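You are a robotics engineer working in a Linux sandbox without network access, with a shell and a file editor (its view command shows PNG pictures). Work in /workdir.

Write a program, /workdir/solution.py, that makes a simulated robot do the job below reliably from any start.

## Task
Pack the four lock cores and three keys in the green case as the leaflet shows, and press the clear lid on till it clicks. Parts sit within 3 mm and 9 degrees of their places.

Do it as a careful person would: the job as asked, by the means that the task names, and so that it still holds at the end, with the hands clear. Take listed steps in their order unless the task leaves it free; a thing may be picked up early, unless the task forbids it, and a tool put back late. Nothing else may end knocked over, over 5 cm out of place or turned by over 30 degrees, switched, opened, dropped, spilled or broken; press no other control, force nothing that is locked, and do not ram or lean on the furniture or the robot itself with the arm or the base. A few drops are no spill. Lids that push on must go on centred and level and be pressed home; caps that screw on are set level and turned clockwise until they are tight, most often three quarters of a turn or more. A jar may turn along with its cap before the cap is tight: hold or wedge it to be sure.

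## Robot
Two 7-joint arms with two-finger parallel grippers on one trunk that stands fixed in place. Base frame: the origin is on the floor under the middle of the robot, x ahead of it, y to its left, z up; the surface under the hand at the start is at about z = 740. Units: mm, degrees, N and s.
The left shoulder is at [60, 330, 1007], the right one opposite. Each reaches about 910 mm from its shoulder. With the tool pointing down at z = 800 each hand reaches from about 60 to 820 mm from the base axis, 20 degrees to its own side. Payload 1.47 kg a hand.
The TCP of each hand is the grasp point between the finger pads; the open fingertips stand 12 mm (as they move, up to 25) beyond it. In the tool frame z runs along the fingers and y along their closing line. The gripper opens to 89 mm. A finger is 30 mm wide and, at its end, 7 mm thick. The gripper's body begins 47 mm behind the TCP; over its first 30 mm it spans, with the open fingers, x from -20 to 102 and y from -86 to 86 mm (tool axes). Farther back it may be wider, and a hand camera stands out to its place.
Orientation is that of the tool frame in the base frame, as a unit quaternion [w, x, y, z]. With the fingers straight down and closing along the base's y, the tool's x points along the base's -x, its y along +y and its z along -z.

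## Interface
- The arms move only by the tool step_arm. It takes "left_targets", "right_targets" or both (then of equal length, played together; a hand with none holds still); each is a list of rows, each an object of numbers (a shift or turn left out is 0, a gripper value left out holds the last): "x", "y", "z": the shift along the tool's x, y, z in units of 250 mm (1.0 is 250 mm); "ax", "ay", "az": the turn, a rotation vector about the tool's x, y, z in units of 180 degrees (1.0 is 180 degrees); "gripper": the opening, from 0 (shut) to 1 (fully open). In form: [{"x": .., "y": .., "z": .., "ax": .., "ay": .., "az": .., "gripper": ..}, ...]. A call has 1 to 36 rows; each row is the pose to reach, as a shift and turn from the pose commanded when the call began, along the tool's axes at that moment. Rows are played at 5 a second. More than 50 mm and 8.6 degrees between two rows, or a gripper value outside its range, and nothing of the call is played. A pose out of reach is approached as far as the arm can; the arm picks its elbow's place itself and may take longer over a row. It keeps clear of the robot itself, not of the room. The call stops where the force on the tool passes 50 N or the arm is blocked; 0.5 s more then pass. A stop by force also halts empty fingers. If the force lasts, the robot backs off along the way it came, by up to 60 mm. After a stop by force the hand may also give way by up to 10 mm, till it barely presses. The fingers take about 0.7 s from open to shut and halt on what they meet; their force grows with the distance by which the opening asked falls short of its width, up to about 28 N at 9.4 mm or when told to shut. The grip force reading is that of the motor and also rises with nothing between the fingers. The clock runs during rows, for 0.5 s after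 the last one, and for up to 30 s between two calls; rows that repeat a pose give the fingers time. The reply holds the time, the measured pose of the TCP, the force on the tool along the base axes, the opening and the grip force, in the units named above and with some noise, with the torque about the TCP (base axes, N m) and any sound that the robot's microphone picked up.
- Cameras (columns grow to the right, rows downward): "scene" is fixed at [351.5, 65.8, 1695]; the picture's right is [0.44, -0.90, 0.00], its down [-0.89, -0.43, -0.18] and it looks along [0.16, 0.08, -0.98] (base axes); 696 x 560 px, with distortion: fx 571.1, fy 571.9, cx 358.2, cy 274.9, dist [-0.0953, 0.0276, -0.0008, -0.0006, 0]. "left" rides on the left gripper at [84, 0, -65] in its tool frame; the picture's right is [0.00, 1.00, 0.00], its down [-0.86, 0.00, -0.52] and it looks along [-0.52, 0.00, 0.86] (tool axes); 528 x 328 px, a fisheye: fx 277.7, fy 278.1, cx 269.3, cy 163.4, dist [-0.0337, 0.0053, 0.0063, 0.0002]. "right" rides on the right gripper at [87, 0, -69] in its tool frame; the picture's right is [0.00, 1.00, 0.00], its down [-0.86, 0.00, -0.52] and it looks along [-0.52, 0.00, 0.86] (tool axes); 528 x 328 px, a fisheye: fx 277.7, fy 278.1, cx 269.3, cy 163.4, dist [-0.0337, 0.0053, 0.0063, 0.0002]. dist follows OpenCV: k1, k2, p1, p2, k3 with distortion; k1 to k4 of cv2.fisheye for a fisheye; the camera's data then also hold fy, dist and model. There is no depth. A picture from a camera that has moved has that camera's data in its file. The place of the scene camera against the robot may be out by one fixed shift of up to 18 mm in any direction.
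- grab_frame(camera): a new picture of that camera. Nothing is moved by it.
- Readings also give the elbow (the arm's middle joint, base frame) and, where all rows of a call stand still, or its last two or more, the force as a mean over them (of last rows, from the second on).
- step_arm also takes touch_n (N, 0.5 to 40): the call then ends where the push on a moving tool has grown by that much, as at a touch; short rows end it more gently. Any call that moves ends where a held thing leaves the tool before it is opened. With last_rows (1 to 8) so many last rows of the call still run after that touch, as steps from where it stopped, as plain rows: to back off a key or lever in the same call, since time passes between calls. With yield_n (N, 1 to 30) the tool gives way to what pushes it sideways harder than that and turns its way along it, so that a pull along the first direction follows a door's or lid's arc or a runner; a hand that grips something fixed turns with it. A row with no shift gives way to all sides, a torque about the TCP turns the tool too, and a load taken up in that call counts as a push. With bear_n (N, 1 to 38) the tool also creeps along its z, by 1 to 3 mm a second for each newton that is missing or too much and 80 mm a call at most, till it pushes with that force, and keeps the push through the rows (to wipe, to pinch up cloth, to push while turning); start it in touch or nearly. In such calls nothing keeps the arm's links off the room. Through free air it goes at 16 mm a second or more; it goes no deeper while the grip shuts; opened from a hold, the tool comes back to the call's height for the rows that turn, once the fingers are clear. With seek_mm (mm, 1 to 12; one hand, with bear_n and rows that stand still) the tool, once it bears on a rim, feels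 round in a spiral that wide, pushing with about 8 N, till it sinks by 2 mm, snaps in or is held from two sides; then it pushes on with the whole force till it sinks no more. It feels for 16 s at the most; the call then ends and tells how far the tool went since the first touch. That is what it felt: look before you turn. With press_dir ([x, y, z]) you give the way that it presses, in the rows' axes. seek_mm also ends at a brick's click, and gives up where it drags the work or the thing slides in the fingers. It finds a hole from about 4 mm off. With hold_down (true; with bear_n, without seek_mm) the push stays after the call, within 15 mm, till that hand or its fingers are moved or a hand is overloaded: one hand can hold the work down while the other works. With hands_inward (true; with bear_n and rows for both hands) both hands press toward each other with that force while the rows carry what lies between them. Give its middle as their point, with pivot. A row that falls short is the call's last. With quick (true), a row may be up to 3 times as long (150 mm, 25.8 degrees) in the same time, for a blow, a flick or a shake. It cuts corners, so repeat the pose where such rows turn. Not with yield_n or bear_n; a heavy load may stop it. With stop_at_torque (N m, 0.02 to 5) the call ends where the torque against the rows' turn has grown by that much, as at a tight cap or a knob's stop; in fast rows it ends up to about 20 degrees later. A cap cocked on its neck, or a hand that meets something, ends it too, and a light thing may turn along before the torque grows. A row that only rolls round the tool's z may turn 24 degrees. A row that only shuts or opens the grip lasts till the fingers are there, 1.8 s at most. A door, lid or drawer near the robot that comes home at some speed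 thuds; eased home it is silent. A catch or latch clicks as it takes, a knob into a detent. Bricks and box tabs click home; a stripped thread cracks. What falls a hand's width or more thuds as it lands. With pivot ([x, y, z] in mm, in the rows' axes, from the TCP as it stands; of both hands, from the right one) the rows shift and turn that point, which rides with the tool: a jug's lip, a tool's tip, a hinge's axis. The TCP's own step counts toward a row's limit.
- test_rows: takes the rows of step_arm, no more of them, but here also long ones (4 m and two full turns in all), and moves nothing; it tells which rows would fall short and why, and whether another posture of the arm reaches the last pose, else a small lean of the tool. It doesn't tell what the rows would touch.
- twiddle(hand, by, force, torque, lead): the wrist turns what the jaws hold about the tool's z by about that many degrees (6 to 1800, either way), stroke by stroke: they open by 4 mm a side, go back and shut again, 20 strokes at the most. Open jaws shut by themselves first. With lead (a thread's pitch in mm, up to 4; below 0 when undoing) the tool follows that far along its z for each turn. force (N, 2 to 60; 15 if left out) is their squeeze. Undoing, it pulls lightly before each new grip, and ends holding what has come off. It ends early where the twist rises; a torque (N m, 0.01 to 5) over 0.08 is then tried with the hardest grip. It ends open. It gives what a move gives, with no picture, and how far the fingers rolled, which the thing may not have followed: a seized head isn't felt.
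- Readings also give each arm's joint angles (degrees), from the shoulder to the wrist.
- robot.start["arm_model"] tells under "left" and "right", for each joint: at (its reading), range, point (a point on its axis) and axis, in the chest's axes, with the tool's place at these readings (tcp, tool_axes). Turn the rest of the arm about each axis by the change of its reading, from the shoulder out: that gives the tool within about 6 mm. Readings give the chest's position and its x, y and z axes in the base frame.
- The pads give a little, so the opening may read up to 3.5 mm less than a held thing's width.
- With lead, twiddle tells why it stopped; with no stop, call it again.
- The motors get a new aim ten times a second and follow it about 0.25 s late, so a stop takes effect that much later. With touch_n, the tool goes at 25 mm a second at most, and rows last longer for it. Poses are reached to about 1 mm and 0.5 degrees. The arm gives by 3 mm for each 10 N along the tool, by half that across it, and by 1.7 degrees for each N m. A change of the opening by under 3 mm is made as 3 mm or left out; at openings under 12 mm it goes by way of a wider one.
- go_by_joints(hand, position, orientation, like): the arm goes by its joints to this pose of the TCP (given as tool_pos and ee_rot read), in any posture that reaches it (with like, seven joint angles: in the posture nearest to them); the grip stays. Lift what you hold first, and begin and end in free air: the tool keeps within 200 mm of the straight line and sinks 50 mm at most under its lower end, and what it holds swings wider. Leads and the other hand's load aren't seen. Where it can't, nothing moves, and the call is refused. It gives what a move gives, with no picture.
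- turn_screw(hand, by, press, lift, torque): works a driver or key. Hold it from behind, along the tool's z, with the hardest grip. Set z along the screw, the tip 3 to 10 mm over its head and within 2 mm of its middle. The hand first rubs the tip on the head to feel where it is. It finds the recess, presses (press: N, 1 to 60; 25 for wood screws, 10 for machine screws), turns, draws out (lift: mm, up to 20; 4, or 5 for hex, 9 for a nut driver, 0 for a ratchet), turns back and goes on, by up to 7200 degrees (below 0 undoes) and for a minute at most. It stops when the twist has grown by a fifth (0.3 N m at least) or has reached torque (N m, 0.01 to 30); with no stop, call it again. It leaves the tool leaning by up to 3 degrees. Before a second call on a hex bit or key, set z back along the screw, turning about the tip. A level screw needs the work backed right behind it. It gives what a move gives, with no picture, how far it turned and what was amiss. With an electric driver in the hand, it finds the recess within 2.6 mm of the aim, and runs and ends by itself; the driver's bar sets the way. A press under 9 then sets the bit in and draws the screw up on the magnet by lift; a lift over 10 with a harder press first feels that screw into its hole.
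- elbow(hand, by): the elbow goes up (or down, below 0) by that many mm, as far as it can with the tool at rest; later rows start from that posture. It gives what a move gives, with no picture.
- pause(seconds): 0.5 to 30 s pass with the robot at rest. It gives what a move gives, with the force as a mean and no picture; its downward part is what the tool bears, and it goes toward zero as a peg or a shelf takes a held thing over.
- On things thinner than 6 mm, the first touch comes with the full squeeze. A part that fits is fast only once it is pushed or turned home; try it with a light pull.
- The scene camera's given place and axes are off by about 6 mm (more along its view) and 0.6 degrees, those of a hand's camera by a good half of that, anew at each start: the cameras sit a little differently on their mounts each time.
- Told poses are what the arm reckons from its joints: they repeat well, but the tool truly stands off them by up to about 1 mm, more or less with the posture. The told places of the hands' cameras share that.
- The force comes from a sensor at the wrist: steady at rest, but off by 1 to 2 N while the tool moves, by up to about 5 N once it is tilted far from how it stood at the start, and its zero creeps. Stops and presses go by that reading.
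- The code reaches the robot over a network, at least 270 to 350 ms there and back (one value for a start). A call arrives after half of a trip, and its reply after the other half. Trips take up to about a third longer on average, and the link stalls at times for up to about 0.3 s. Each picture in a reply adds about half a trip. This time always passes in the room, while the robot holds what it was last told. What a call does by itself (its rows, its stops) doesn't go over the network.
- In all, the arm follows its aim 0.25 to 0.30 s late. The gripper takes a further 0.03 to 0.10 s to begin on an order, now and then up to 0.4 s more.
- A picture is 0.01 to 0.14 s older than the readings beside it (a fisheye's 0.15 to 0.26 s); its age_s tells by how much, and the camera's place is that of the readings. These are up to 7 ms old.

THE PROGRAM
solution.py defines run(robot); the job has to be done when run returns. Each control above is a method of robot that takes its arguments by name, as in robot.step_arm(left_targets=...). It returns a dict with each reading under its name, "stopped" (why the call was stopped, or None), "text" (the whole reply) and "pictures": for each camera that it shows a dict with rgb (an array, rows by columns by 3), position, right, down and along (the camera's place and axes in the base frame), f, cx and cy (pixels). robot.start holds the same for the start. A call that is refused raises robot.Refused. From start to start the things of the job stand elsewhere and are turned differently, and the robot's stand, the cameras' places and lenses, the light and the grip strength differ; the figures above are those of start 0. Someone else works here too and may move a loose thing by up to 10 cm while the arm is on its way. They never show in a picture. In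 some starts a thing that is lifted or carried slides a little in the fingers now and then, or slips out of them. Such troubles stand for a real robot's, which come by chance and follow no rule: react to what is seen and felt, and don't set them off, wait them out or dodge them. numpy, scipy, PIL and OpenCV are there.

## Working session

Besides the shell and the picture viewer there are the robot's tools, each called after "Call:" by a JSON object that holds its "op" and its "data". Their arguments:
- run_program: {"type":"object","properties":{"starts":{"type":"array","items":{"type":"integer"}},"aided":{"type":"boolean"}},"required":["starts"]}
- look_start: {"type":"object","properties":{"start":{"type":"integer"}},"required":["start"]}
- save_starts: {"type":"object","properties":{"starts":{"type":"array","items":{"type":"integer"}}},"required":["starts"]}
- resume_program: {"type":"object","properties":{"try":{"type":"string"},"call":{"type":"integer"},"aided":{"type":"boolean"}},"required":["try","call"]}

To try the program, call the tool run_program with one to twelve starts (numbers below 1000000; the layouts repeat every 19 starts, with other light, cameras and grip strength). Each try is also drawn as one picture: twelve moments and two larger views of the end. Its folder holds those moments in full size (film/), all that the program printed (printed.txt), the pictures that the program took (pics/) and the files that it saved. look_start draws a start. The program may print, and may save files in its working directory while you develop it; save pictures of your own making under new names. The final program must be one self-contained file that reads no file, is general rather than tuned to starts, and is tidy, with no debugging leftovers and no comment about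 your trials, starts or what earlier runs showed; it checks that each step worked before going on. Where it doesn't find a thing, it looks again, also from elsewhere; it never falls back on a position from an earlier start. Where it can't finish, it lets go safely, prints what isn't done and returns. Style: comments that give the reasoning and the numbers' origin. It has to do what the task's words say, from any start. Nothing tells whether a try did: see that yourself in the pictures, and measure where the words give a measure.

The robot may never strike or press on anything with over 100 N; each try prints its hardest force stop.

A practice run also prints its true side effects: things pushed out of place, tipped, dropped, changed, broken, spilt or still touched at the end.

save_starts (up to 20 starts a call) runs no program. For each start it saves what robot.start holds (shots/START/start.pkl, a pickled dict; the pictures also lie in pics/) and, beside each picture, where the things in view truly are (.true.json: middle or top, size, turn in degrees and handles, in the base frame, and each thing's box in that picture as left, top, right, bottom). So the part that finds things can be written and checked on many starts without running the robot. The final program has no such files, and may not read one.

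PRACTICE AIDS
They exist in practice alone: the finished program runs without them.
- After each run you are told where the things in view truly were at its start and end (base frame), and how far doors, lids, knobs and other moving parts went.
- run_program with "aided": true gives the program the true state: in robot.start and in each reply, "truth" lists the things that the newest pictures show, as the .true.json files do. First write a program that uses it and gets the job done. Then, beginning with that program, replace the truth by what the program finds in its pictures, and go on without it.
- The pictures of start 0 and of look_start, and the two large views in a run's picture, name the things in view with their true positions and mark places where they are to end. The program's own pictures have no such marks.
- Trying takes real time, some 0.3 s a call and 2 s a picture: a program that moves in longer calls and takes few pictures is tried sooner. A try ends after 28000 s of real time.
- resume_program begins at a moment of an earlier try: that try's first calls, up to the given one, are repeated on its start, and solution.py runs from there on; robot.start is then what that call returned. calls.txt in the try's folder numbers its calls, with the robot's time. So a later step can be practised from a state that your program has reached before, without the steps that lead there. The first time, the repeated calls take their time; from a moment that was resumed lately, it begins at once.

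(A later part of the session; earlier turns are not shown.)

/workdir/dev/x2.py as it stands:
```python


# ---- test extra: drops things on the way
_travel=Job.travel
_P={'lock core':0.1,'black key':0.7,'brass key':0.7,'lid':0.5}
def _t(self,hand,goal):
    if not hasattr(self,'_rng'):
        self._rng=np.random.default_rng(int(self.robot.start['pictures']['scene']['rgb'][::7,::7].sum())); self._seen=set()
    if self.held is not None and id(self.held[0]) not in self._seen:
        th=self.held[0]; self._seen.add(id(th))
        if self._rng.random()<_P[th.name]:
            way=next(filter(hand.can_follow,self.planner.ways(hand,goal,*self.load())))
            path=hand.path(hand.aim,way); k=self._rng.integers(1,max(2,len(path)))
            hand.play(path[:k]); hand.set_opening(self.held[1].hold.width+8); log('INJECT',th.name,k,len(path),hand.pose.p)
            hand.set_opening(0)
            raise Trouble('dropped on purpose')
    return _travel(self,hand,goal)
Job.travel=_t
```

```bash
cd /workdir/dev; ls; cat build.sh; wc -l p*.py x2.py rec.py; cat p1_motion.py
```

```text
ba0.py
base.py
build.sh
cache_013_start40.pkl
cache_013_start42.pkl
cache_013_start43.pkl
cache_013_start44.pkl
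cache_014_start38.pkl
cache_014_start40.pkl
cache_014_start41.pkl
cache_014_start42.pkl
cache_014_start43.pkl
cache_014_start46.pkl
cache_014_start47.pkl
cache_014_start48.pkl
cache_014_start49.pkl
cache_014_start50.pkl
cache_014_start51.pkl
cache_015_start58.pkl
cache_015_start60.pkl
cache_015_start66.pkl
cache_015_start67.pkl
cache_015_start68.pkl
cache_015_start69.pkl
cache_015_start71.pkl
cache_015_start72.pkl
cache_015_start74.pkl
cache_015_start75.pkl
cache_016_start76.pkl
cache_016_start81.pkl
cache_016_start82.pkl
cache_016_start85.pkl
cache_018_start86.pkl
cache_018_start88.pkl
cache_018_start89.pkl
cache_018_start90.pkl
cache_018_start93.pkl
cache_018_start94.pkl
cache_018_start95.pkl
cam.py
cand0.pkl
cand1.pkl
collect.py
collect2.py
drops.py
ds.py
e1.py
e2.py
e3.py
e4.py
fix.pkl
ins.py
lg.py
m0.npy
o1.txt
o2.txt
old
p1_motion.py
p2_vision.py
p3_find.py
p4_things.py
p5_job.py
poses0.pkl
poses1.pkl
rec.py
rows.pkl
rp.py
sh.py
sheet.py
t_1.py
t_10.py
t_11.py
t_12.py
t_13.py
t_14.py
t_15.py
t_16.py
t_17.py
t_18.py
t_19.py
t_2.py
t_20.py
t_21.py
t_22.py
t_23.py
t_24.py
t_25.py
t_26.py
t_3.py
t_4.py
t_5.py
t_6.py
t_7.py
t_8.py
t_9.py
t_b.py
t_c.py
t_c2.py
t_cal.py
t_cal2.py
t_d.py
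t_d2.py
t_d3.py
t_f.py
t_f2.py
t_g.py
t_h.py
t_k.py
t_l.py
t_ly.py
t_m.py
t_p.py
t_s.py
t_s2.py
t_s3.py
t_v.py
x1.py
x2.py
cd /workdir/dev; cat p1_motion.py p2_vision.py p3_find.py p4_things.py p5_job.py $1 rec.py > ../solution.py; python3 -m pyflakes ../solution.py 2>/dev/null; python3 -c "import ast;ast.parse(open('/workdir/solution.py').read())"
  264 p1_motion.py
  307 p2_vision.py
   91 p3_find.py
  407 p4_things.py
  575 p5_job.py
   18 x2.py
   33 rec.py
 1695 total
"""Pack four lock cores and three keys in the green case and press its lid on."""
import functools
import itertools
from collections import namedtuple

import cv2
import numpy as np
from scipy.optimize import least_squares
from scipy.spatial.transform import Rotation

X, Y, Z = np.eye(3)


class Trouble(Exception):
    """A step did not work; the text says which."""


# ---------------------------------------------------------------- geometry

def turn(axis, degrees):
    return cv2.Rodrigues(np.radians(degrees) * np.asarray(axis, float))[0]


def unit(v):
    v = np.asarray(v, float)
    return v / np.maximum(np.linalg.norm(v, axis=-1, keepdims=True), 1e-9)


def wrap(degrees, period=360):
    return (degrees + period / 2) % period - period / 2


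def heading(v):
    return np.degrees(np.arctan2(v[1], v[0]))


def spoke(degrees):
    return np.array([np.cos(np.radians(degrees)), np.sin(np.radians(degrees)), 0])


def corners(low, high):
    return np.array(list(itertools.product(*zip(low, high))), float)


class Pose:
    """A place and an attitude; a @ b is b, given in a's frame, seen from outside."""

    def __init__(self, p=(0, 0, 0), R=np.eye(3)):
        self.p, self.R = np.array(p, float), np.array(R, float)

    def __matmul__(self, other):
        return Pose(self.p + self.R @ other.p, self.R @ other.R)

    def __call__(self, points):
        return np.asarray(points, float) @ self.R.T + self.p

    def inverse(self):
        return Pose(-self.R.T @ self.p, self.R.T)

    def shifted(self, by):
        return Pose(self.p + by, self.R)

    def toward(self, other, share):
        twist = Rotation.from_matrix(self.R.T @ other.R).as_rotvec()
        return Pose(self.p + share * (other.p - self.p),
                    self.R @ Rotation.from_rotvec(share * twist).as_matrix())

    def gap(self, other):
        """Distance (mm) and angle (degrees) to another pose."""
        return (np.linalg.norm(other.p - self.p),
                np.degrees(Rotation.from_matrix(self.R.T @ other.R).magnitude()))

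    @property
    def yaw(self):
        return heading(self.R[:, 0])


def level(p, yaw=0.0):
    return Pose(p, turn(Z, yaw))


FINGERS_DOWN = np.diag([-1.0, 1.0, -1.0])


def attitude(yaw, pitch=0.0, roll=0.0):
    """Tool attitude. At yaw 0 the fingers close along y and the camera is on the robot's
    side; pitch leans the hand about the closing line, above 0 toward its camera."""
    return turn(Z, yaw) @ turn(X, roll) @ turn(Y, -pitch) @ FINGERS_DOWN


def split(R):
    """An attitude as a yaw (degrees) and then a lean (a level rotation vector)."""
    axis = np.cross(-Z, R[:, 2])
    lean = unit(axis) * np.arctan2(np.linalg.norm(axis), -R[2, 2])
    return heading((Rotation.from_rotvec(-lean).as_matrix() @ R @ FINGERS_DOWN)[:, 0]), lean


# ---------------------------------------------------------------- the arms

FULL_OPENING = 88.8
CAMERA = (85, 0, -67)  # a hand's camera in the tool frame, near enough for planning
REACH = 628  # shoulder to wrist joint; the arm is straight at 649 and is driven to about 638
WRIST_BACK, WRIST_ASIDE = 247, 76  # the wrist joint from the TCP, from the arm model
WRIST_GAP = 25  # the last joint ends about where the camera faces the shoulder: stay this far off


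def fingertip(opening):
    """How far the fingertips stand beyond the TCP (they swing on links; found by touch)."""
    return np.interp(opening, [0, 17, 25, 40, 62, 75, 89], [24.8, 25.3, 25.2, 24.3, 20.8, 17.5, 12.3])


def gripper_boxes(opening):
    """The gripper as boxes (low, high) in the tool frame: the body, the camera, the wrist, and
    each finger's end, shank and links (from the data sheet and the hand's own pictures)."""
    tip, half = fingertip(opening), opening / 2
    boxes = [((-20, -52, -150), (38, 52, -50)), ((66, -18, -100), (104, 18, -47)), ((-45, -45, -260), (45, 45, -120))]
    for near, far, high, low in ((0, 7, 0, 19), (0, 14, 18, 43), (-3, 24, 40, 58), (-3, 46 - half / 10, 56, 100)):
        for side in (-1, 1):
            y0, y1 = sorted((side * (half + near), side * (half + far)))
            boxes.append(((-15, y0, tip - low), (15, y1, tip - high)))
    return boxes


def skin(low, high, spacing):
    """Points all over the surface of a box."""
    axes = [np.linspace(a, b, int(np.ceil((b - a) / spacing)) + 1) for a, b in zip(low, high)]
    points = np.stack(np.meshgrid(*axes), -1).reshape(-1, 3)
    return points[(np.isclose(points, low) | np.isclose(points, high)).any(1)]


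@functools.lru_cache(maxsize=None)
def gripper_skin(opening):
    """Closest together on the fingers, which go between things."""
    return np.vstack([skin(*box, spacing) for box, spacing in
                      zip(gripper_boxes(opening), (18, 13, 45, 4, 4, 8, 8, 15, 15, 22, 22))])


# What is learnt of a hand's camera at each start: the error of its told place, and its colour cast.
Mount = namedtuple("Mount", "fix cast")


class Hand:
    """One arm, driven by poses in the base frame."""

    def __init__(self, robot, side):
        self.robot, self.side = robot, side
        self.sign = 1 if side == "left" else -1
        chest = Pose(robot.start["chest position"], np.array(robot.start["chest axes"]).T)
        self.shoulder = chest(robot.start["arm_model"][side]["point"][0])
        self.heard = ""
        self.read(robot.start)
        self.aim = self.pose
        self.settled = False
        self.mount = Mount(Pose(), np.ones(3))
        self.case = None  # the case's pose as this arm reckons it

    def read(self, reply):
        w, x, y, z = reply[self.side + "_ee_rot"]
        self.pose = Pose(reply[self.side + "_tool_pos"], Rotation.from_quat([x, y, z, w]).as_matrix())
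        self.opening = reply[self.side + "_gripper_width"]
        self.squeeze = reply[self.side + "_finger_force"]
        self.force = np.array(reply[self.side + "_force"], float)
        self.joints = reply[self.side + "_joint angles"]
        self.stopped = reply["stopped"]
        self.heard += str(reply.get("heard", ""))

    def stretch(self, pose):
        """Distance from the shoulder to the wrist joint, with that joint on the near side."""
        wrist = pose.p - WRIST_BACK * pose.R[:, 2] - self.shoulder
        along = wrist @ pose.R[:, 2]
        return np.hypot(along, np.linalg.norm(wrist - along * pose.R[:, 2]) - WRIST_ASIDE)

    def winding(self, pose):
        """The last joint's angle, 0 to 360 from one of its ends to the other."""
        return (split(pose.R)[0] - heading(pose.p - self.shoulder)) % 360

    def reaches(self, pose):
        return self.stretch(pose) < REACH and WRIST_GAP < self.winding(pose) < 360 - WRIST_GAP

    def route(self, start, goal, step, swing):
        """Poses from start to goal, turning the way round that the last joint allows."""
        (yaw0, lean0), (yaw1, lean1) = split(start.R), split(goal.R)
        spin = wrap(yaw1 - yaw0)
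        spin += 360 * round((self.winding(goal) - self.winding(start) - spin) / 360)
        angle = np.hypot(spin, np.degrees(np.linalg.norm(lean1 - lean0)))
        count = max(1, int(np.ceil(max(start.gap(goal)[0] / step, angle / swing))))
        return [Pose(start.p + t * (goal.p - start.p),
                     Rotation.from_rotvec(lean0 + t * (lean1 - lean0)).as_matrix() @ attitude(yaw0 + t * spin))
                for t in np.arange(1, count + 1) / count]

    def rows(self, poses, opening=None):
        rows, twist = [], np.zeros(3)
        for pose in poses:
            step = self.aim.inverse() @ pose
            short = Rotation.from_matrix(step.R).as_rotvec() / np.pi
            # Past half a turn, the rotation vector has to keep growing, not flip over.
            twist = min((short, short - 2 * unit(short)), key=lambda v: np.linalg.norm(v - twist))
            values = np.r_[step.p / 250, twist]
            rows.append(dict(zip(("x", "y", "z", "ax", "ay", "az"), map(float, values))))
            if opening is not None:
                rows[-1]["gripper"] = float(np.clip(opening / FULL_OPENING, 0, 1))
        return rows

    def play(self, poses, opening=None, tolerance=5, **options):
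        """Runs through the poses; tells whether the arm got to the last one unstopped."""
        self.settled = False
        for first in range(0, len(poses), 36):
            part = poses[first:first + 36]
            self.read(self.robot.step_arm(**{self.side + "_targets": self.rows(part, opening)}, **options))
            distance, angle = self.pose.gap(part[-1])
            if self.stopped or distance > tolerance or angle > 3:
                self.aim = self.pose
                return False
            self.aim = part[-1]
        return True

    def path(self, start, goals, step=40, swing=7.5):
        poses = [start]
        for goal in goals:
            poses += self.route(poses[-1], goal, step, swing)
        return poses[1:]

    def can_follow(self, goals):
        """Asks the robot, which also knows its joints' ends, its trunk and the other arm."""
        rows = self.rows(self.path(self.aim, goals, 400, 45)[:36])
        return "fall short" not in self.robot.test_rows(**{self.side + "_targets": rows})["text"]

    def move(self, *goals, step=40):
        if not self.play(self.path(self.aim, goals, step)):
            raise Trouble(f"the {self.side} arm was stopped on its way ({self.stopped})")

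    def feel(self, goal, force, step):
        """Goes straight to the goal unless it touches something; tells whether it got there."""
        return self.play(self.path(self.aim, [goal], step), touch_n=force)

    def rest(self):
        """Lets the arm settle. The joints move in steps worth half a millimetre, so the
        record of the commanded pose is drawn only part of the way to each reading."""
        if not self.settled:
            self.read(self.robot.pause(seconds=0.5))
            self.aim = self.aim.toward(self.pose, 1.0 if self.aim.gap(self.pose)[0] > 1.5 else 0.3)
            self.settled = True

    def set_opening(self, opening):
        self.play([self.aim], opening)

    def reset_posture(self, pose):
        """Goes to the pose by the joints, into the plain posture with the elbow up."""
        x, y, z, w = Rotation.from_matrix(pose.R).as_quat()
        like = [-self.sign * heading(pose.p - self.shoulder), 15, 0, 95, 0, 70,
                self.sign * (self.winding(pose) - 180)]
        self.read(self.robot.go_by_joints(hand=self.side, position=pose.p.tolist(),
                                          orientation=[w, x, y, z], like=[float(a) for a in like]))
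        self.aim, self.settled = self.pose, False

    def raise_elbow(self):
        """The elbow drifts sideways over many turns of the hand, which costs reach."""
        if abs(self.joints[2]) > 35:
            self.read(self.robot.elbow(hand=self.side, by=150))

    def look(self):
        self.rest()
        picture = self.robot.grab_frame(camera=self.side)["pictures"][self.side]
        return View(picture, self.mount, self.pose, self.opening)
```

```bash
cd /workdir/dev; cat p2_vision.py p3_find.py
```

```text
# ---------------------------------------------------------------- pictures

class View:
    """One picture and the camera that took it."""

    def __init__(self, picture, mount=Mount(Pose(), np.ones(3)), tool=None, opening=None):
        axes = np.array([picture["right"], picture["down"], picture["along"]], float).T
        self.told = Pose(picture["position"], Rotation.from_matrix(axes).as_matrix())
        self.camera = self.told @ mount.fix
        self.focal = np.array([picture["f"], picture["fy"]], float)
        self.middle = np.array([picture["cx"], picture["cy"]], float)
        self.dist = np.array(picture["dist"], float)
        self.fisheye = picture["model"] == "fisheye"
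        # Each camera has its own brightness: scale the picture by its median.
        rgb = cv2.GaussianBlur(np.asarray(picture["rgb"], np.float32), (0, 0), 0.7)
        self.rgb = rgb * np.float32(110 / max(np.median(rgb), 20) / mount.cast)
        self.maps = {}
        self.free = np.zeros(rgb.shape[:2], np.uint8)
        self.free[3:-3, 3:-3] = 1
        if tool is not None:
            rows, columns = np.indices(self.free.shape)
            self.free[np.hypot(columns - self.middle[0], rows - self.middle[1]) > 282] = 0  # the lens's rim
            self.free[-22:] = 0  # the gripper's body
            for low, high in gripper_boxes(opening)[3:]:
                self.hide(tool(corners(low, high)))

    def hide(self, points, margin=2):
        """Marks the outline of a solid, given by points on it, as blocking the view."""
        if self.camera.inverse()(points)[:, 2].min() > 5:
            hull = cv2.convexHull(np.round(self.project(points)).astype(np.int32))
            cv2.fillConvexPoly(self.free, hull, 0)
            cv2.polylines(self.free, [hull], True, 0, 2 * margin + 1)

    def project(self, points):
        return self.lens((np.asarray(points, float) - self.camera.p) @ self.camera.R)

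    def lens(self, q):
        """The pixels of points given in the camera's own frame."""
        k = self.dist.tolist()
        if self.fisheye:
            r = np.hypot(q[..., 0], q[..., 1]) + 1e-9
            t = np.arctan2(r, q[..., 2])
            s = np.minimum(t * t, 2)
            flat = q[..., :2] * (t * (1 + s * (k[0] + s * (k[1] + s * (k[2] + s * k[3])))) / r)[..., None]
        else:
            x, y = q[..., 0] / q[..., 2], q[..., 1] / q[..., 2]
            s = np.minimum(x * x + y * y, 1)
            g = 1 + s * (k[0] + s * (k[1] + s * k[4]))
            flat = np.stack([x * g + 2 * k[2] * x * y + k[3] * (s + 2 * x * x),
                             y * g + 2 * k[3] * x * y + k[2] * (s + 2 * y * y)], -1)
        return flat * self.focal.astype(q.dtype) + self.middle.astype(q.dtype)

    def sample(self, pixels, image=None):
        """The picture's values at these pixels, and whether each is in plain sight."""
        shape = pixels.shape[:-1]
        flat = pixels.astype(np.float32).reshape(-1, 2)
        flat = np.resize(flat, (-(-len(flat) // 1000), 1000, 2))  # remap takes no long rows
        count = int(np.prod(shape))
        image = self.rgb if image is None else image
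        values = cv2.remap(image, flat, None, cv2.INTER_LINEAR).reshape((-1,) + image.shape[2:])[:count]
        seen = cv2.remap(self.free, flat, None, cv2.INTER_NEAREST).ravel()[:count] > 0
        return values.reshape(shape + image.shape[2:]), seen.reshape(shape)

    def covers(self, point):
        """Whether the point is within the picture's frame and seen steeply enough to be of use."""
        return (unit(self.camera.p - point)[2] > 0.55 and (point - self.camera.p) @ self.camera.R[:, 2] > 0
                and (np.abs(self.project(point) - self.middle) < self.middle).all())

    def edge_maps(self, slack):
        """edge_strengths of the whole picture in percent, each spread over slack pixels; -1 where it is hidden."""
        if slack not in self.maps:
            disc = cv2.getStructuringElement(cv2.MORPH_ELLIPSE, (2 * slack + 1,) * 2)
            spread = (cv2.GaussianBlur(cv2.dilate(strength, disc), (0, 0), 0.4 + slack / 2)
                      for strength in edge_strengths(np.log(self.rgb + 10)))
            self.maps[slack] = np.array([np.where(self.free, 100 * strength + 0.5, -1).astype(np.int8) for strength in spread])
        return self.maps[slack]

    def from_above(self, frame, low, high, grain):
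        """The picture as a map of the frame's xy plane: rows along x, columns along y."""
        x, y = np.meshgrid(np.arange(low[0], high[0], grain), np.arange(low[1], high[1], grain), indexing="ij")
        return self.sample(self.project(frame(np.stack([x, y, 0 * x], -1))))


def edge_strengths(colour):
    """0 to 1 for edges that run 0, 15, ... 165 degrees from the image's first axis toward its
    second. Faint ones count as much as strong ones: steel is nearly as grey as the table."""
    first, second = (cv2.Sobel(colour, cv2.CV_32F, a, 1 - a) / 8 for a in (0, 1))
    change = [np.sqrt(((first * np.float32(s[0]) + second * np.float32(s[1])) ** 2).mean(-1)) for s in map(spoke, range(90, 270, 15))]
    return [np.clip((change[i] - change[i - 6]) / 0.05, 0, 1) for i in range(12)]


class Edges:
    """Points on a thing's edges, the edges' directions, and for each whether the picture
    is known to darken (1) or brighten (-1) toward the inside of its loop, or neither (0)."""

    def __init__(self, points, along, shade=0):
        self.points, self.along = np.asarray(points, float), np.asarray(along, float)
        self.shade = np.broadcast_to(shade, len(self.points))

    def __add__(self, other):
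        return Edges(np.vstack([self.points, other.points]), np.vstack([self.along, other.along]),
                     np.r_[self.shade, other.shade])

    def __getitem__(self, which):
        return Edges(self.points[which], self.along[which], self.shade[which])

    def placed(self, pose):
        return Edges(pose(self.points), self.along @ pose.R.T, self.shade)


def line(a, b, count, shade=0):
    a, b = np.array(a, float), np.array(b, float)
    return Edges(a + np.outer(np.arange(1, count + 1) / (count + 1), b - a), np.tile(unit(b - a), (count, 1)), shade)


def rectangle(middle, half, counts, shade=0):
    ring = np.array(middle, float) + [(sx * half[0], sy * half[1], 0) for sx, sy in ((1, -1), (1, 1), (-1, 1), (-1, -1))]
    sides = [line(ring[i], ring[(i + 1) % 4], counts[(i + 1) % 2], shade) for i in range(4)]
    return sum(sides[1:], sides[0])


def arc(middle, radius, count, first=0.0, span=360.0, shade=0):
    a = np.radians(first + span * (np.arange(count) + 0.5) / count)
    return Edges(np.array(middle, float) + radius * np.c_[np.cos(a), np.sin(a), 0 * a],
                 np.c_[-np.sin(a), np.cos(a), 0 * a], shade)


class Solid:
    """A convex polygon (anticlockwise) drawn out along its frame's z. It is seen by its outline,
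    and, if it is shiny, also by the edges of its end faces."""

    def __init__(self, ring, low, high, frame=Pose(), shiny=False):
        ring = np.c_[ring, np.zeros(len(ring))]
        sides = np.roll(ring, -1, 0) - ring
        normals = np.vstack([unit(np.cross(sides, Z)), -Z, Z])
        self.normals = normals @ frame.R.T
        self.offsets = (self.normals * frame(np.vstack([ring, low * Z, high * Z]))).sum(1)
        lines, self.faces = [], []
        for i, (a, side) in enumerate(zip(ring, sides)):
            for start, run, other in ((a + low * Z, side, -2), (a + high * Z, side, -1),
                                      (a + low * Z, (high - low) * Z, (i - 1) % len(ring))):
                lines.append(line(start, start + run, max(1, int(np.linalg.norm(run) / 2.5))))
                self.faces += [(i, other)] * len(lines[-1].points)
        self.edges, self.faces = sum(lines[1:], lines[0]).placed(frame), np.array(self.faces)
        self.creases = shiny & (self.faces[:, 1] < 0)

    def seen_from(self, eye):
        first, second = (self.normals @ eye > self.offsets)[self.faces].T
        return self.edges[(first != second) | (first & self.creases)]

    def hides(self, points, eye):
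        """Whether the way from each point to the eye leads through the solid."""
        pace, room = (eye - points) @ self.normals.T + 1e-9, self.offsets - points @ self.normals.T
        enter, leave = np.where(pace < 0, room / pace, 0).max(1), np.where(pace > 0, room / pace, 1).min(1)
        return leave > np.maximum(enter, 0)


def disc(radius):
    return [radius * spoke(a)[:2] for a in range(0, 360, 15)]


def edge_normals(view, edges):
    """Each edge point's pixel, and the direction across the edge there."""
    pixels = view.project(edges.points)
    along = unit(view.project(edges.points + 0.3 * edges.along) - pixels)
    return pixels, np.stack([-along[..., 1], along[..., 0]], -1)


def edge_profiles(view, edges, offsets):
    """How sharply the picture changes across each edge point, at these offsets (px) from it."""
    pixels, across = edge_normals(view, edges)
    middle = pixels[..., None, :] + offsets[:, None] * across[..., None, :]
    ahead, seen_ahead = view.sample(middle + 0.75 * across[..., None, :])
    behind, seen_behind = view.sample(middle - 0.75 * across[..., None, :])
    change, shade = ahead - behind, edges.shade[:, None]
    sharp = np.where(shade == 0, np.sqrt((change ** 2).mean(-1)), shade * change.mean(-1))
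    return pixels, across, sharp, (seen_ahead & seen_behind).all(-1)


def find_edges(view, edges, reach):
    """The clearest edge within reach (px) of each point: its pixel, its normal, whether it
    was found and whether the point is in sight."""
    offsets = np.arange(-reach - 0.5, reach + 0.6, 0.5)
    pixels, across, sharp, seen = edge_profiles(view, edges, offsets)
    peaks = (sharp[:, 1:-1] >= sharp[:, :-2]) & (sharp[:, 1:-1] > sharp[:, 2:])
    best = (peaks * sharp[:, 1:-1] * (1 - 0.5 * (offsets[1:-1] / reach) ** 2)).argmax(1) + 1
    a, b, c = (sharp[np.arange(len(best)), best + i] for i in (-1, 0, 1))
    offset = offsets[best] + 0.25 * (a - c) / np.minimum(a - 2 * b + c, -1e-6)
    return pixels + offset[:, None] * across, across, seen & (b >= a) & (b > c) & (b > 3), seen


def fit_edges(views, model, start, doubt, reaches=(4, 2.5, 1.5, 1.5)):
    """Adjusts numbers until model(numbers, view) lies on the pictures' edges. doubt is how far
    each may be from start. Returns them, and the share of the points in sight that agree."""
    numbers, start, doubt = np.array(start, float), np.array(start, float), np.array(doubt, float)
    for reach in reaches:
        found = [find_edges(view, model(numbers, view), reach) for view in views]

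        def misses(trial):
            return np.concatenate([((view.project(model(trial, view).points) - pixels) * across).sum(1)[good]
                                   for view, (pixels, across, good, _) in zip(views, found)])

        def residuals(trial):
            miss = misses(trial)
            scale = reach / 4  # misses beyond this count less and less
            return np.r_[np.sign(miss) * scale * np.sqrt(np.log1p((miss / scale) ** 2)), 0.5 * (trial - start) / doubt]

        numbers = least_squares(residuals, numbers, x_scale=doubt, diff_step=None, max_nfev=12).x
    in_sight = sum(seen.sum() for *_, seen in found)
    return numbers, (np.abs(misses(numbers)) < 0.8).sum() / max(in_sight, 15)


# ---------------------------------------------------------------- the kit

# Sizes are in mm, measured in calibrated close-ups. The case's frame has its origin in the
# middle of the foam's top, x from the cores' row to the keys' row, y to the left.
TABLE, BOARD, FOAM = 740.0, 749.0, 776.0  # heights of the tops
HOLES = [np.array([-12.0, y, 0]) for y in (42, 14, -14, -42)]
SLOTS = [np.array([15.0, y, 0]) for y in (38, 0, -38)]  # black, black, brass (by the yellow tag)
KEY_STANDS = [(-27.4, -110, 21), (-27.4, -165, 21), (32.6, -137.3, 21)]  # the tops of the keys in them
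CASE_EDGES = sum([arc(hole, 7.3, 16, shade=1) for hole in HOLES]
                 + [rectangle(slot, (1.4, 4), (2, 5), 1) for slot in SLOTS]
                 + [rectangle((21.75, -38, 0), (2.4, 11.2), (2, 8), -1)],
                 rectangle((0, 0, 0), (26, 59), (10, 20)))
BOARD_HALF, CASE_ON_BOARD = (130, 230), (-50, 0)


def find_board(views):
    """The wooden board's pose, or None. Wood is the one large thing that is much redder
    than it is blue: take the rectangle of the board's size that holds most of it."""
    low, high, grain = np.array([250.0, -650.0]), (1100, 650), 4.0
    size = tuple(int(2 * half / grain) for half in BOARD_HALF[::-1])
    best = 0.4, None
    for yaw in range(-12, 13, 2):
        frame, wood = level((0, 0, BOARD), yaw), 0
        for view in views:
            rgb, seen = view.from_above(frame, low, high, grain)
            warmth = np.log((rgb[..., 0] + 5) / (rgb[..., 2] + 5))
            wood |= seen & (warmth > np.median(warmth[seen]) + 0.15) & (rgb[..., 0] > rgb[..., 1])
        share = cv2.blur(wood.astype(np.float32), size, borderType=cv2.BORDER_CONSTANT)
        if share.max() > best[0]:
            middle = low + grain * np.argwhere(share > share.max() - 0.002).mean(0)
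            best = share.max(), frame @ Pose((*middle, 0))
    return best[1]


def spot_case(view, guess, reach=45):
    """A first place for the case: where the picture is darker in the holes and slots than on
    the foam round them, and the foam darker than the tag."""
    marks = np.array(HOLES + SLOTS + [(21.75, -38, 0)])
    inner = marks[:, None] + np.array([[(0, y, 0) for y in np.linspace(-s, s, 4)] for s in [4.5] * 4 + [2.5] * 3 + [8]])
    around = np.array([[(a, 0, 0), (-a, 0, 0), (0, b, 0), (0, -b, 0)] for a, b in [(10, 10)] * 4 + [(4, 7)] * 3 + [(3.5, 14)]])
    steps = np.arange(-reach, reach + 0.1, 1.0)
    shifts = np.stack([*np.meshgrid(steps, steps), np.zeros((len(steps),) * 2)], -1).reshape(-1, 1, 1, 3)
    grey, best = np.log(view.rgb.mean(2) + 8), (0, None)
    for yaw, height in itertools.product((-3, 0, 3), (-6, 0, 6)):
        frame = guess @ level((0, 0, height), yaw)
        inside, seen = view.sample(view.project(frame(inner + shifts)), grey)
        outside, _ = view.sample(view.project(frame(marks[:, None] + around + shifts)), grey)
        contrast = (np.median(outside, -1) - inside.mean(-1)) * ([1] * 7 + [-1])
        score = (np.clip(contrast, -0.4, 0.4) * seen.all(-1)).mean(-1)
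        if score.max() > best[0]:
            best = score.max(), frame @ Pose(shifts[score.argmax(), 0, 0])
    return best[1] if best[0] > 0.2 else None


def fit_case(views, guess, reaches=(4, 2.5, 1.5, 1.5)):
    """The case's pose, and how well its edges agree with the pictures."""
    numbers, agreement = fit_edges(views, lambda n, _: CASE_EDGES.placed(level(n[:3], n[3])),
                                   [*guess.p, guess.yaw], [3, 3, 1, 1], reaches)
    return level(numbers[:3], numbers[3]), agreement


def calibrate(views, guess):
    """A hand camera's Mount and the case's pose, from views of the case with the hand turned
    this way and that, or None. The told axes are far better than such views could make them."""
    pairs = []
    for view in views:
        spot = spot_case(view, guess)
        if spot is not None:
            case, agreement = fit_case([view], spot, (6, 4, 2.5, 1.5, 1.5))
            if agreement > 0.55:
                pairs.append((view, find_edges(view, CASE_EDGES.placed(case), 1.5), case))
    if len(pairs) < 3:
        return None

    def unpack(n):
        return Pose(n[:3], Rotation.from_rotvec(n[3:6], degrees=True).as_matrix()), level(n[6:9], n[9])

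    def residuals(n):
        fix, case = unpack(n)
        misses = [n[:6] / [1, 1, 2, 0.05, 0.05, 0.03], [(n[8] - FOAM) / 0.1]]
        for view, (pixels, across, good, _), _ in pairs:
            view.camera = view.told @ fix
            miss = ((view.project(case(CASE_EDGES.points)) - pixels) * across).sum(1)[good]
            misses.append(miss / (1 + miss ** 2) ** 0.25)
        return np.concatenate(misses)

    numbers = least_squares(residuals, [0] * 6 + [*pairs[0][2].p, pairs[0][2].yaw]).x
    if np.median(np.abs(residuals(numbers))) > 0.8:
        return None
    fix, case = unpack(numbers)
    grey_strip = case(line((4, -50, 0), (4, 50, 0), 20).points)  # the foam between the rows
    cast = np.median([view.sample(view.project(grey_strip))[0] for view, _, _ in pairs], (0, 1))
    return Mount(fix, cast / cast.mean()), case


# ---------------------------------------------------------------- finding the loose things

class Chart:
    """A level patch of the room, cut into cells, on which the pictures vote. A thing's face
    has its true size and place here, in every picture, if it lies at the chart's height."""

    def __init__(self, middle, half, grain):
        self.frame, self.grain = Pose(middle), grain
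        self.half = np.ceil(np.array(half) / grain) * grain
        x, y = np.meshgrid(*(np.arange(-h, h, grain) for h in self.half), indexing="ij")
        self.points = self.frame(np.stack([x, y, 0 * x], -1))

    def at(self, image, offset):
        """For each cell, the image's value this far (mm) from it."""
        shift = np.float32([[1, 0, offset[1] / self.grain], [0, 1, offset[0] / self.grain]])
        return cv2.warpAffine(image, shift, image.shape[1::-1], flags=cv2.INTER_LINEAR | cv2.WARP_INVERSE_MAP,
                              borderMode=cv2.BORDER_REPLICATE)

    def vote(self, views, judge, margin, slack=1):
        """The mean over the pictures of judge(chart, log colours), a list of score maps. Steep
        looks count most, and a picture may be off by slack cells."""
        total, weights = 0.0, np.zeros(self.points.shape[:2], np.float32)
        for view in views:
            rgb, seen = view.sample(view.project(self.points))
            seen = cv2.erode(seen.astype(np.uint8), np.ones((2 * int(margin / self.grain) + 1,) * 2))
            steepness = unit(view.camera.p - self.points)[..., 2].astype(np.float32)
            weight = seen * (steepness > 0.45) * steepness ** 4
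            scores = [cv2.dilate(np.maximum(score, 0), np.ones((2 * slack + 1,) * 2))
                      for score in judge(self, np.log(rgb + 10))]
            total, weights = total + weight * np.array(scores), weights + weight
        return total / (weights + 0.005)


def face_score(chart, colour):
    """A core's face: an even disc of 17 mm. It mirrors the lamp and is then white, or else is
    as grey as the table and shows its keyway, a dark bar of 8 by 2.5 mm just off the middle."""
    spokes = [spoke(a) for a in np.arange(0, 360, 22.5)]
    inner = np.array([chart.at(colour, 6.5 * s) for s in spokes])
    grey, mean = colour.mean(2), inner.mean(0)
    face, rim, uneven, steps = mean.mean(2), 0, 0, []
    for s, value in zip(spokes, inner):
        step = value - chart.at(colour, 10.5 * s)
        rim += np.minimum(np.sqrt((step ** 2).mean(2)) / 0.08, 1) / len(spokes)
        uneven += np.sqrt(((value - mean) ** 2).mean(2)) / len(spokes)
        steps.append(step.mean(2))
    white = np.partition(steps, 1, axis=0)[1]
    bar = np.max([np.minimum(face, np.minimum(chart.at(grey, 5 * s), chart.at(grey, -2.5 * s)) + 0.15)
                  - np.max([chart.at(grey, 1.3 * s + t * np.cross(Z, s)) for t in (-2.7, 0, 2.7)], 0)
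                  for s in spokes], 0)
    marks = np.minimum(np.clip(white / 0.3, 0, 1) + np.clip(bar / 0.5, 0, 1), 1)
    warm = mean[..., 0] - mean[..., 2]
    # Holes are darker than 4.2 (half the picture's median), wood is warmer than 0.25.
    return [0.6 * rim + marks - 5 * uneven - 3 * np.maximum(4.2 - face, 0) - 3 * np.maximum(warm - 0.25, 0)]


def streak_score(chart, colour, headings):
    """A lying core, for each heading: the lamp makes a bright streak of its whole length
    between dark flanks, which ends with the core."""
    grey, scores = colour[..., 2], []  # in blue, wood and brass are dark
    for along in map(spoke, headings):
        across = 4.7 * np.cross(Z, along)
        ridge = np.minimum(grey - np.maximum(chart.at(grey, across), chart.at(grey, -across)), 0.7)
        stations = [chart.at(ridge, t * along) for t in (-10, -5, 0, 5, 10)]
        beyond = np.maximum(*(chart.at(ridge, t * along) for t in (-18, 18)))
        scores.append(1.5 * (np.min(stations, 0) + np.mean(stations, 0) - np.maximum(beyond, 0)))
    return scores


def peaks(chart, scores, least):
    """(score, place, index of the score map) of the local maxima above least."""
    best = scores.max(0)
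    found = np.argwhere((best > least) & (best == cv2.dilate(best, np.ones((7, 7)))))
    return [(best[i, j], chart.points[i, j], scores[:, i, j].argmax()) for i, j in found]


def find_leaflet(views, board):
    """The foot of the leaflet behind the board, where the table gives way to white paper."""
    def brightening(chart, colour):
        return [np.minimum(chart.at(colour, 3 * board.R[:, 0]) - chart.at(colour, -3 * board.R[:, 0]), 0.4).mean(2)]

    chart = Chart((*board((175, 0, 0))[:2], TABLE), (70, 110), 1.0)
    score, best = chart.vote(views, brightening, 4, 0)[0], (0.2, None)
    for x, yaw in itertools.product(range(142, 210), range(-8, 9)):
        foot = board @ level((x, 0, TABLE - BOARD), yaw)
        cells = (foot(np.outer(np.arange(-90, 91, 10), Y)) - chart.points[0, 0]).round().astype(int)
        value = score[cells[:, 0].clip(0, len(score) - 1), cells[:, 1]].mean()
        if value > best[0]:
            best = value, foot @ Pose((-4, 0, 0))  # the paper's thickness and the blur
    return best[1]
```

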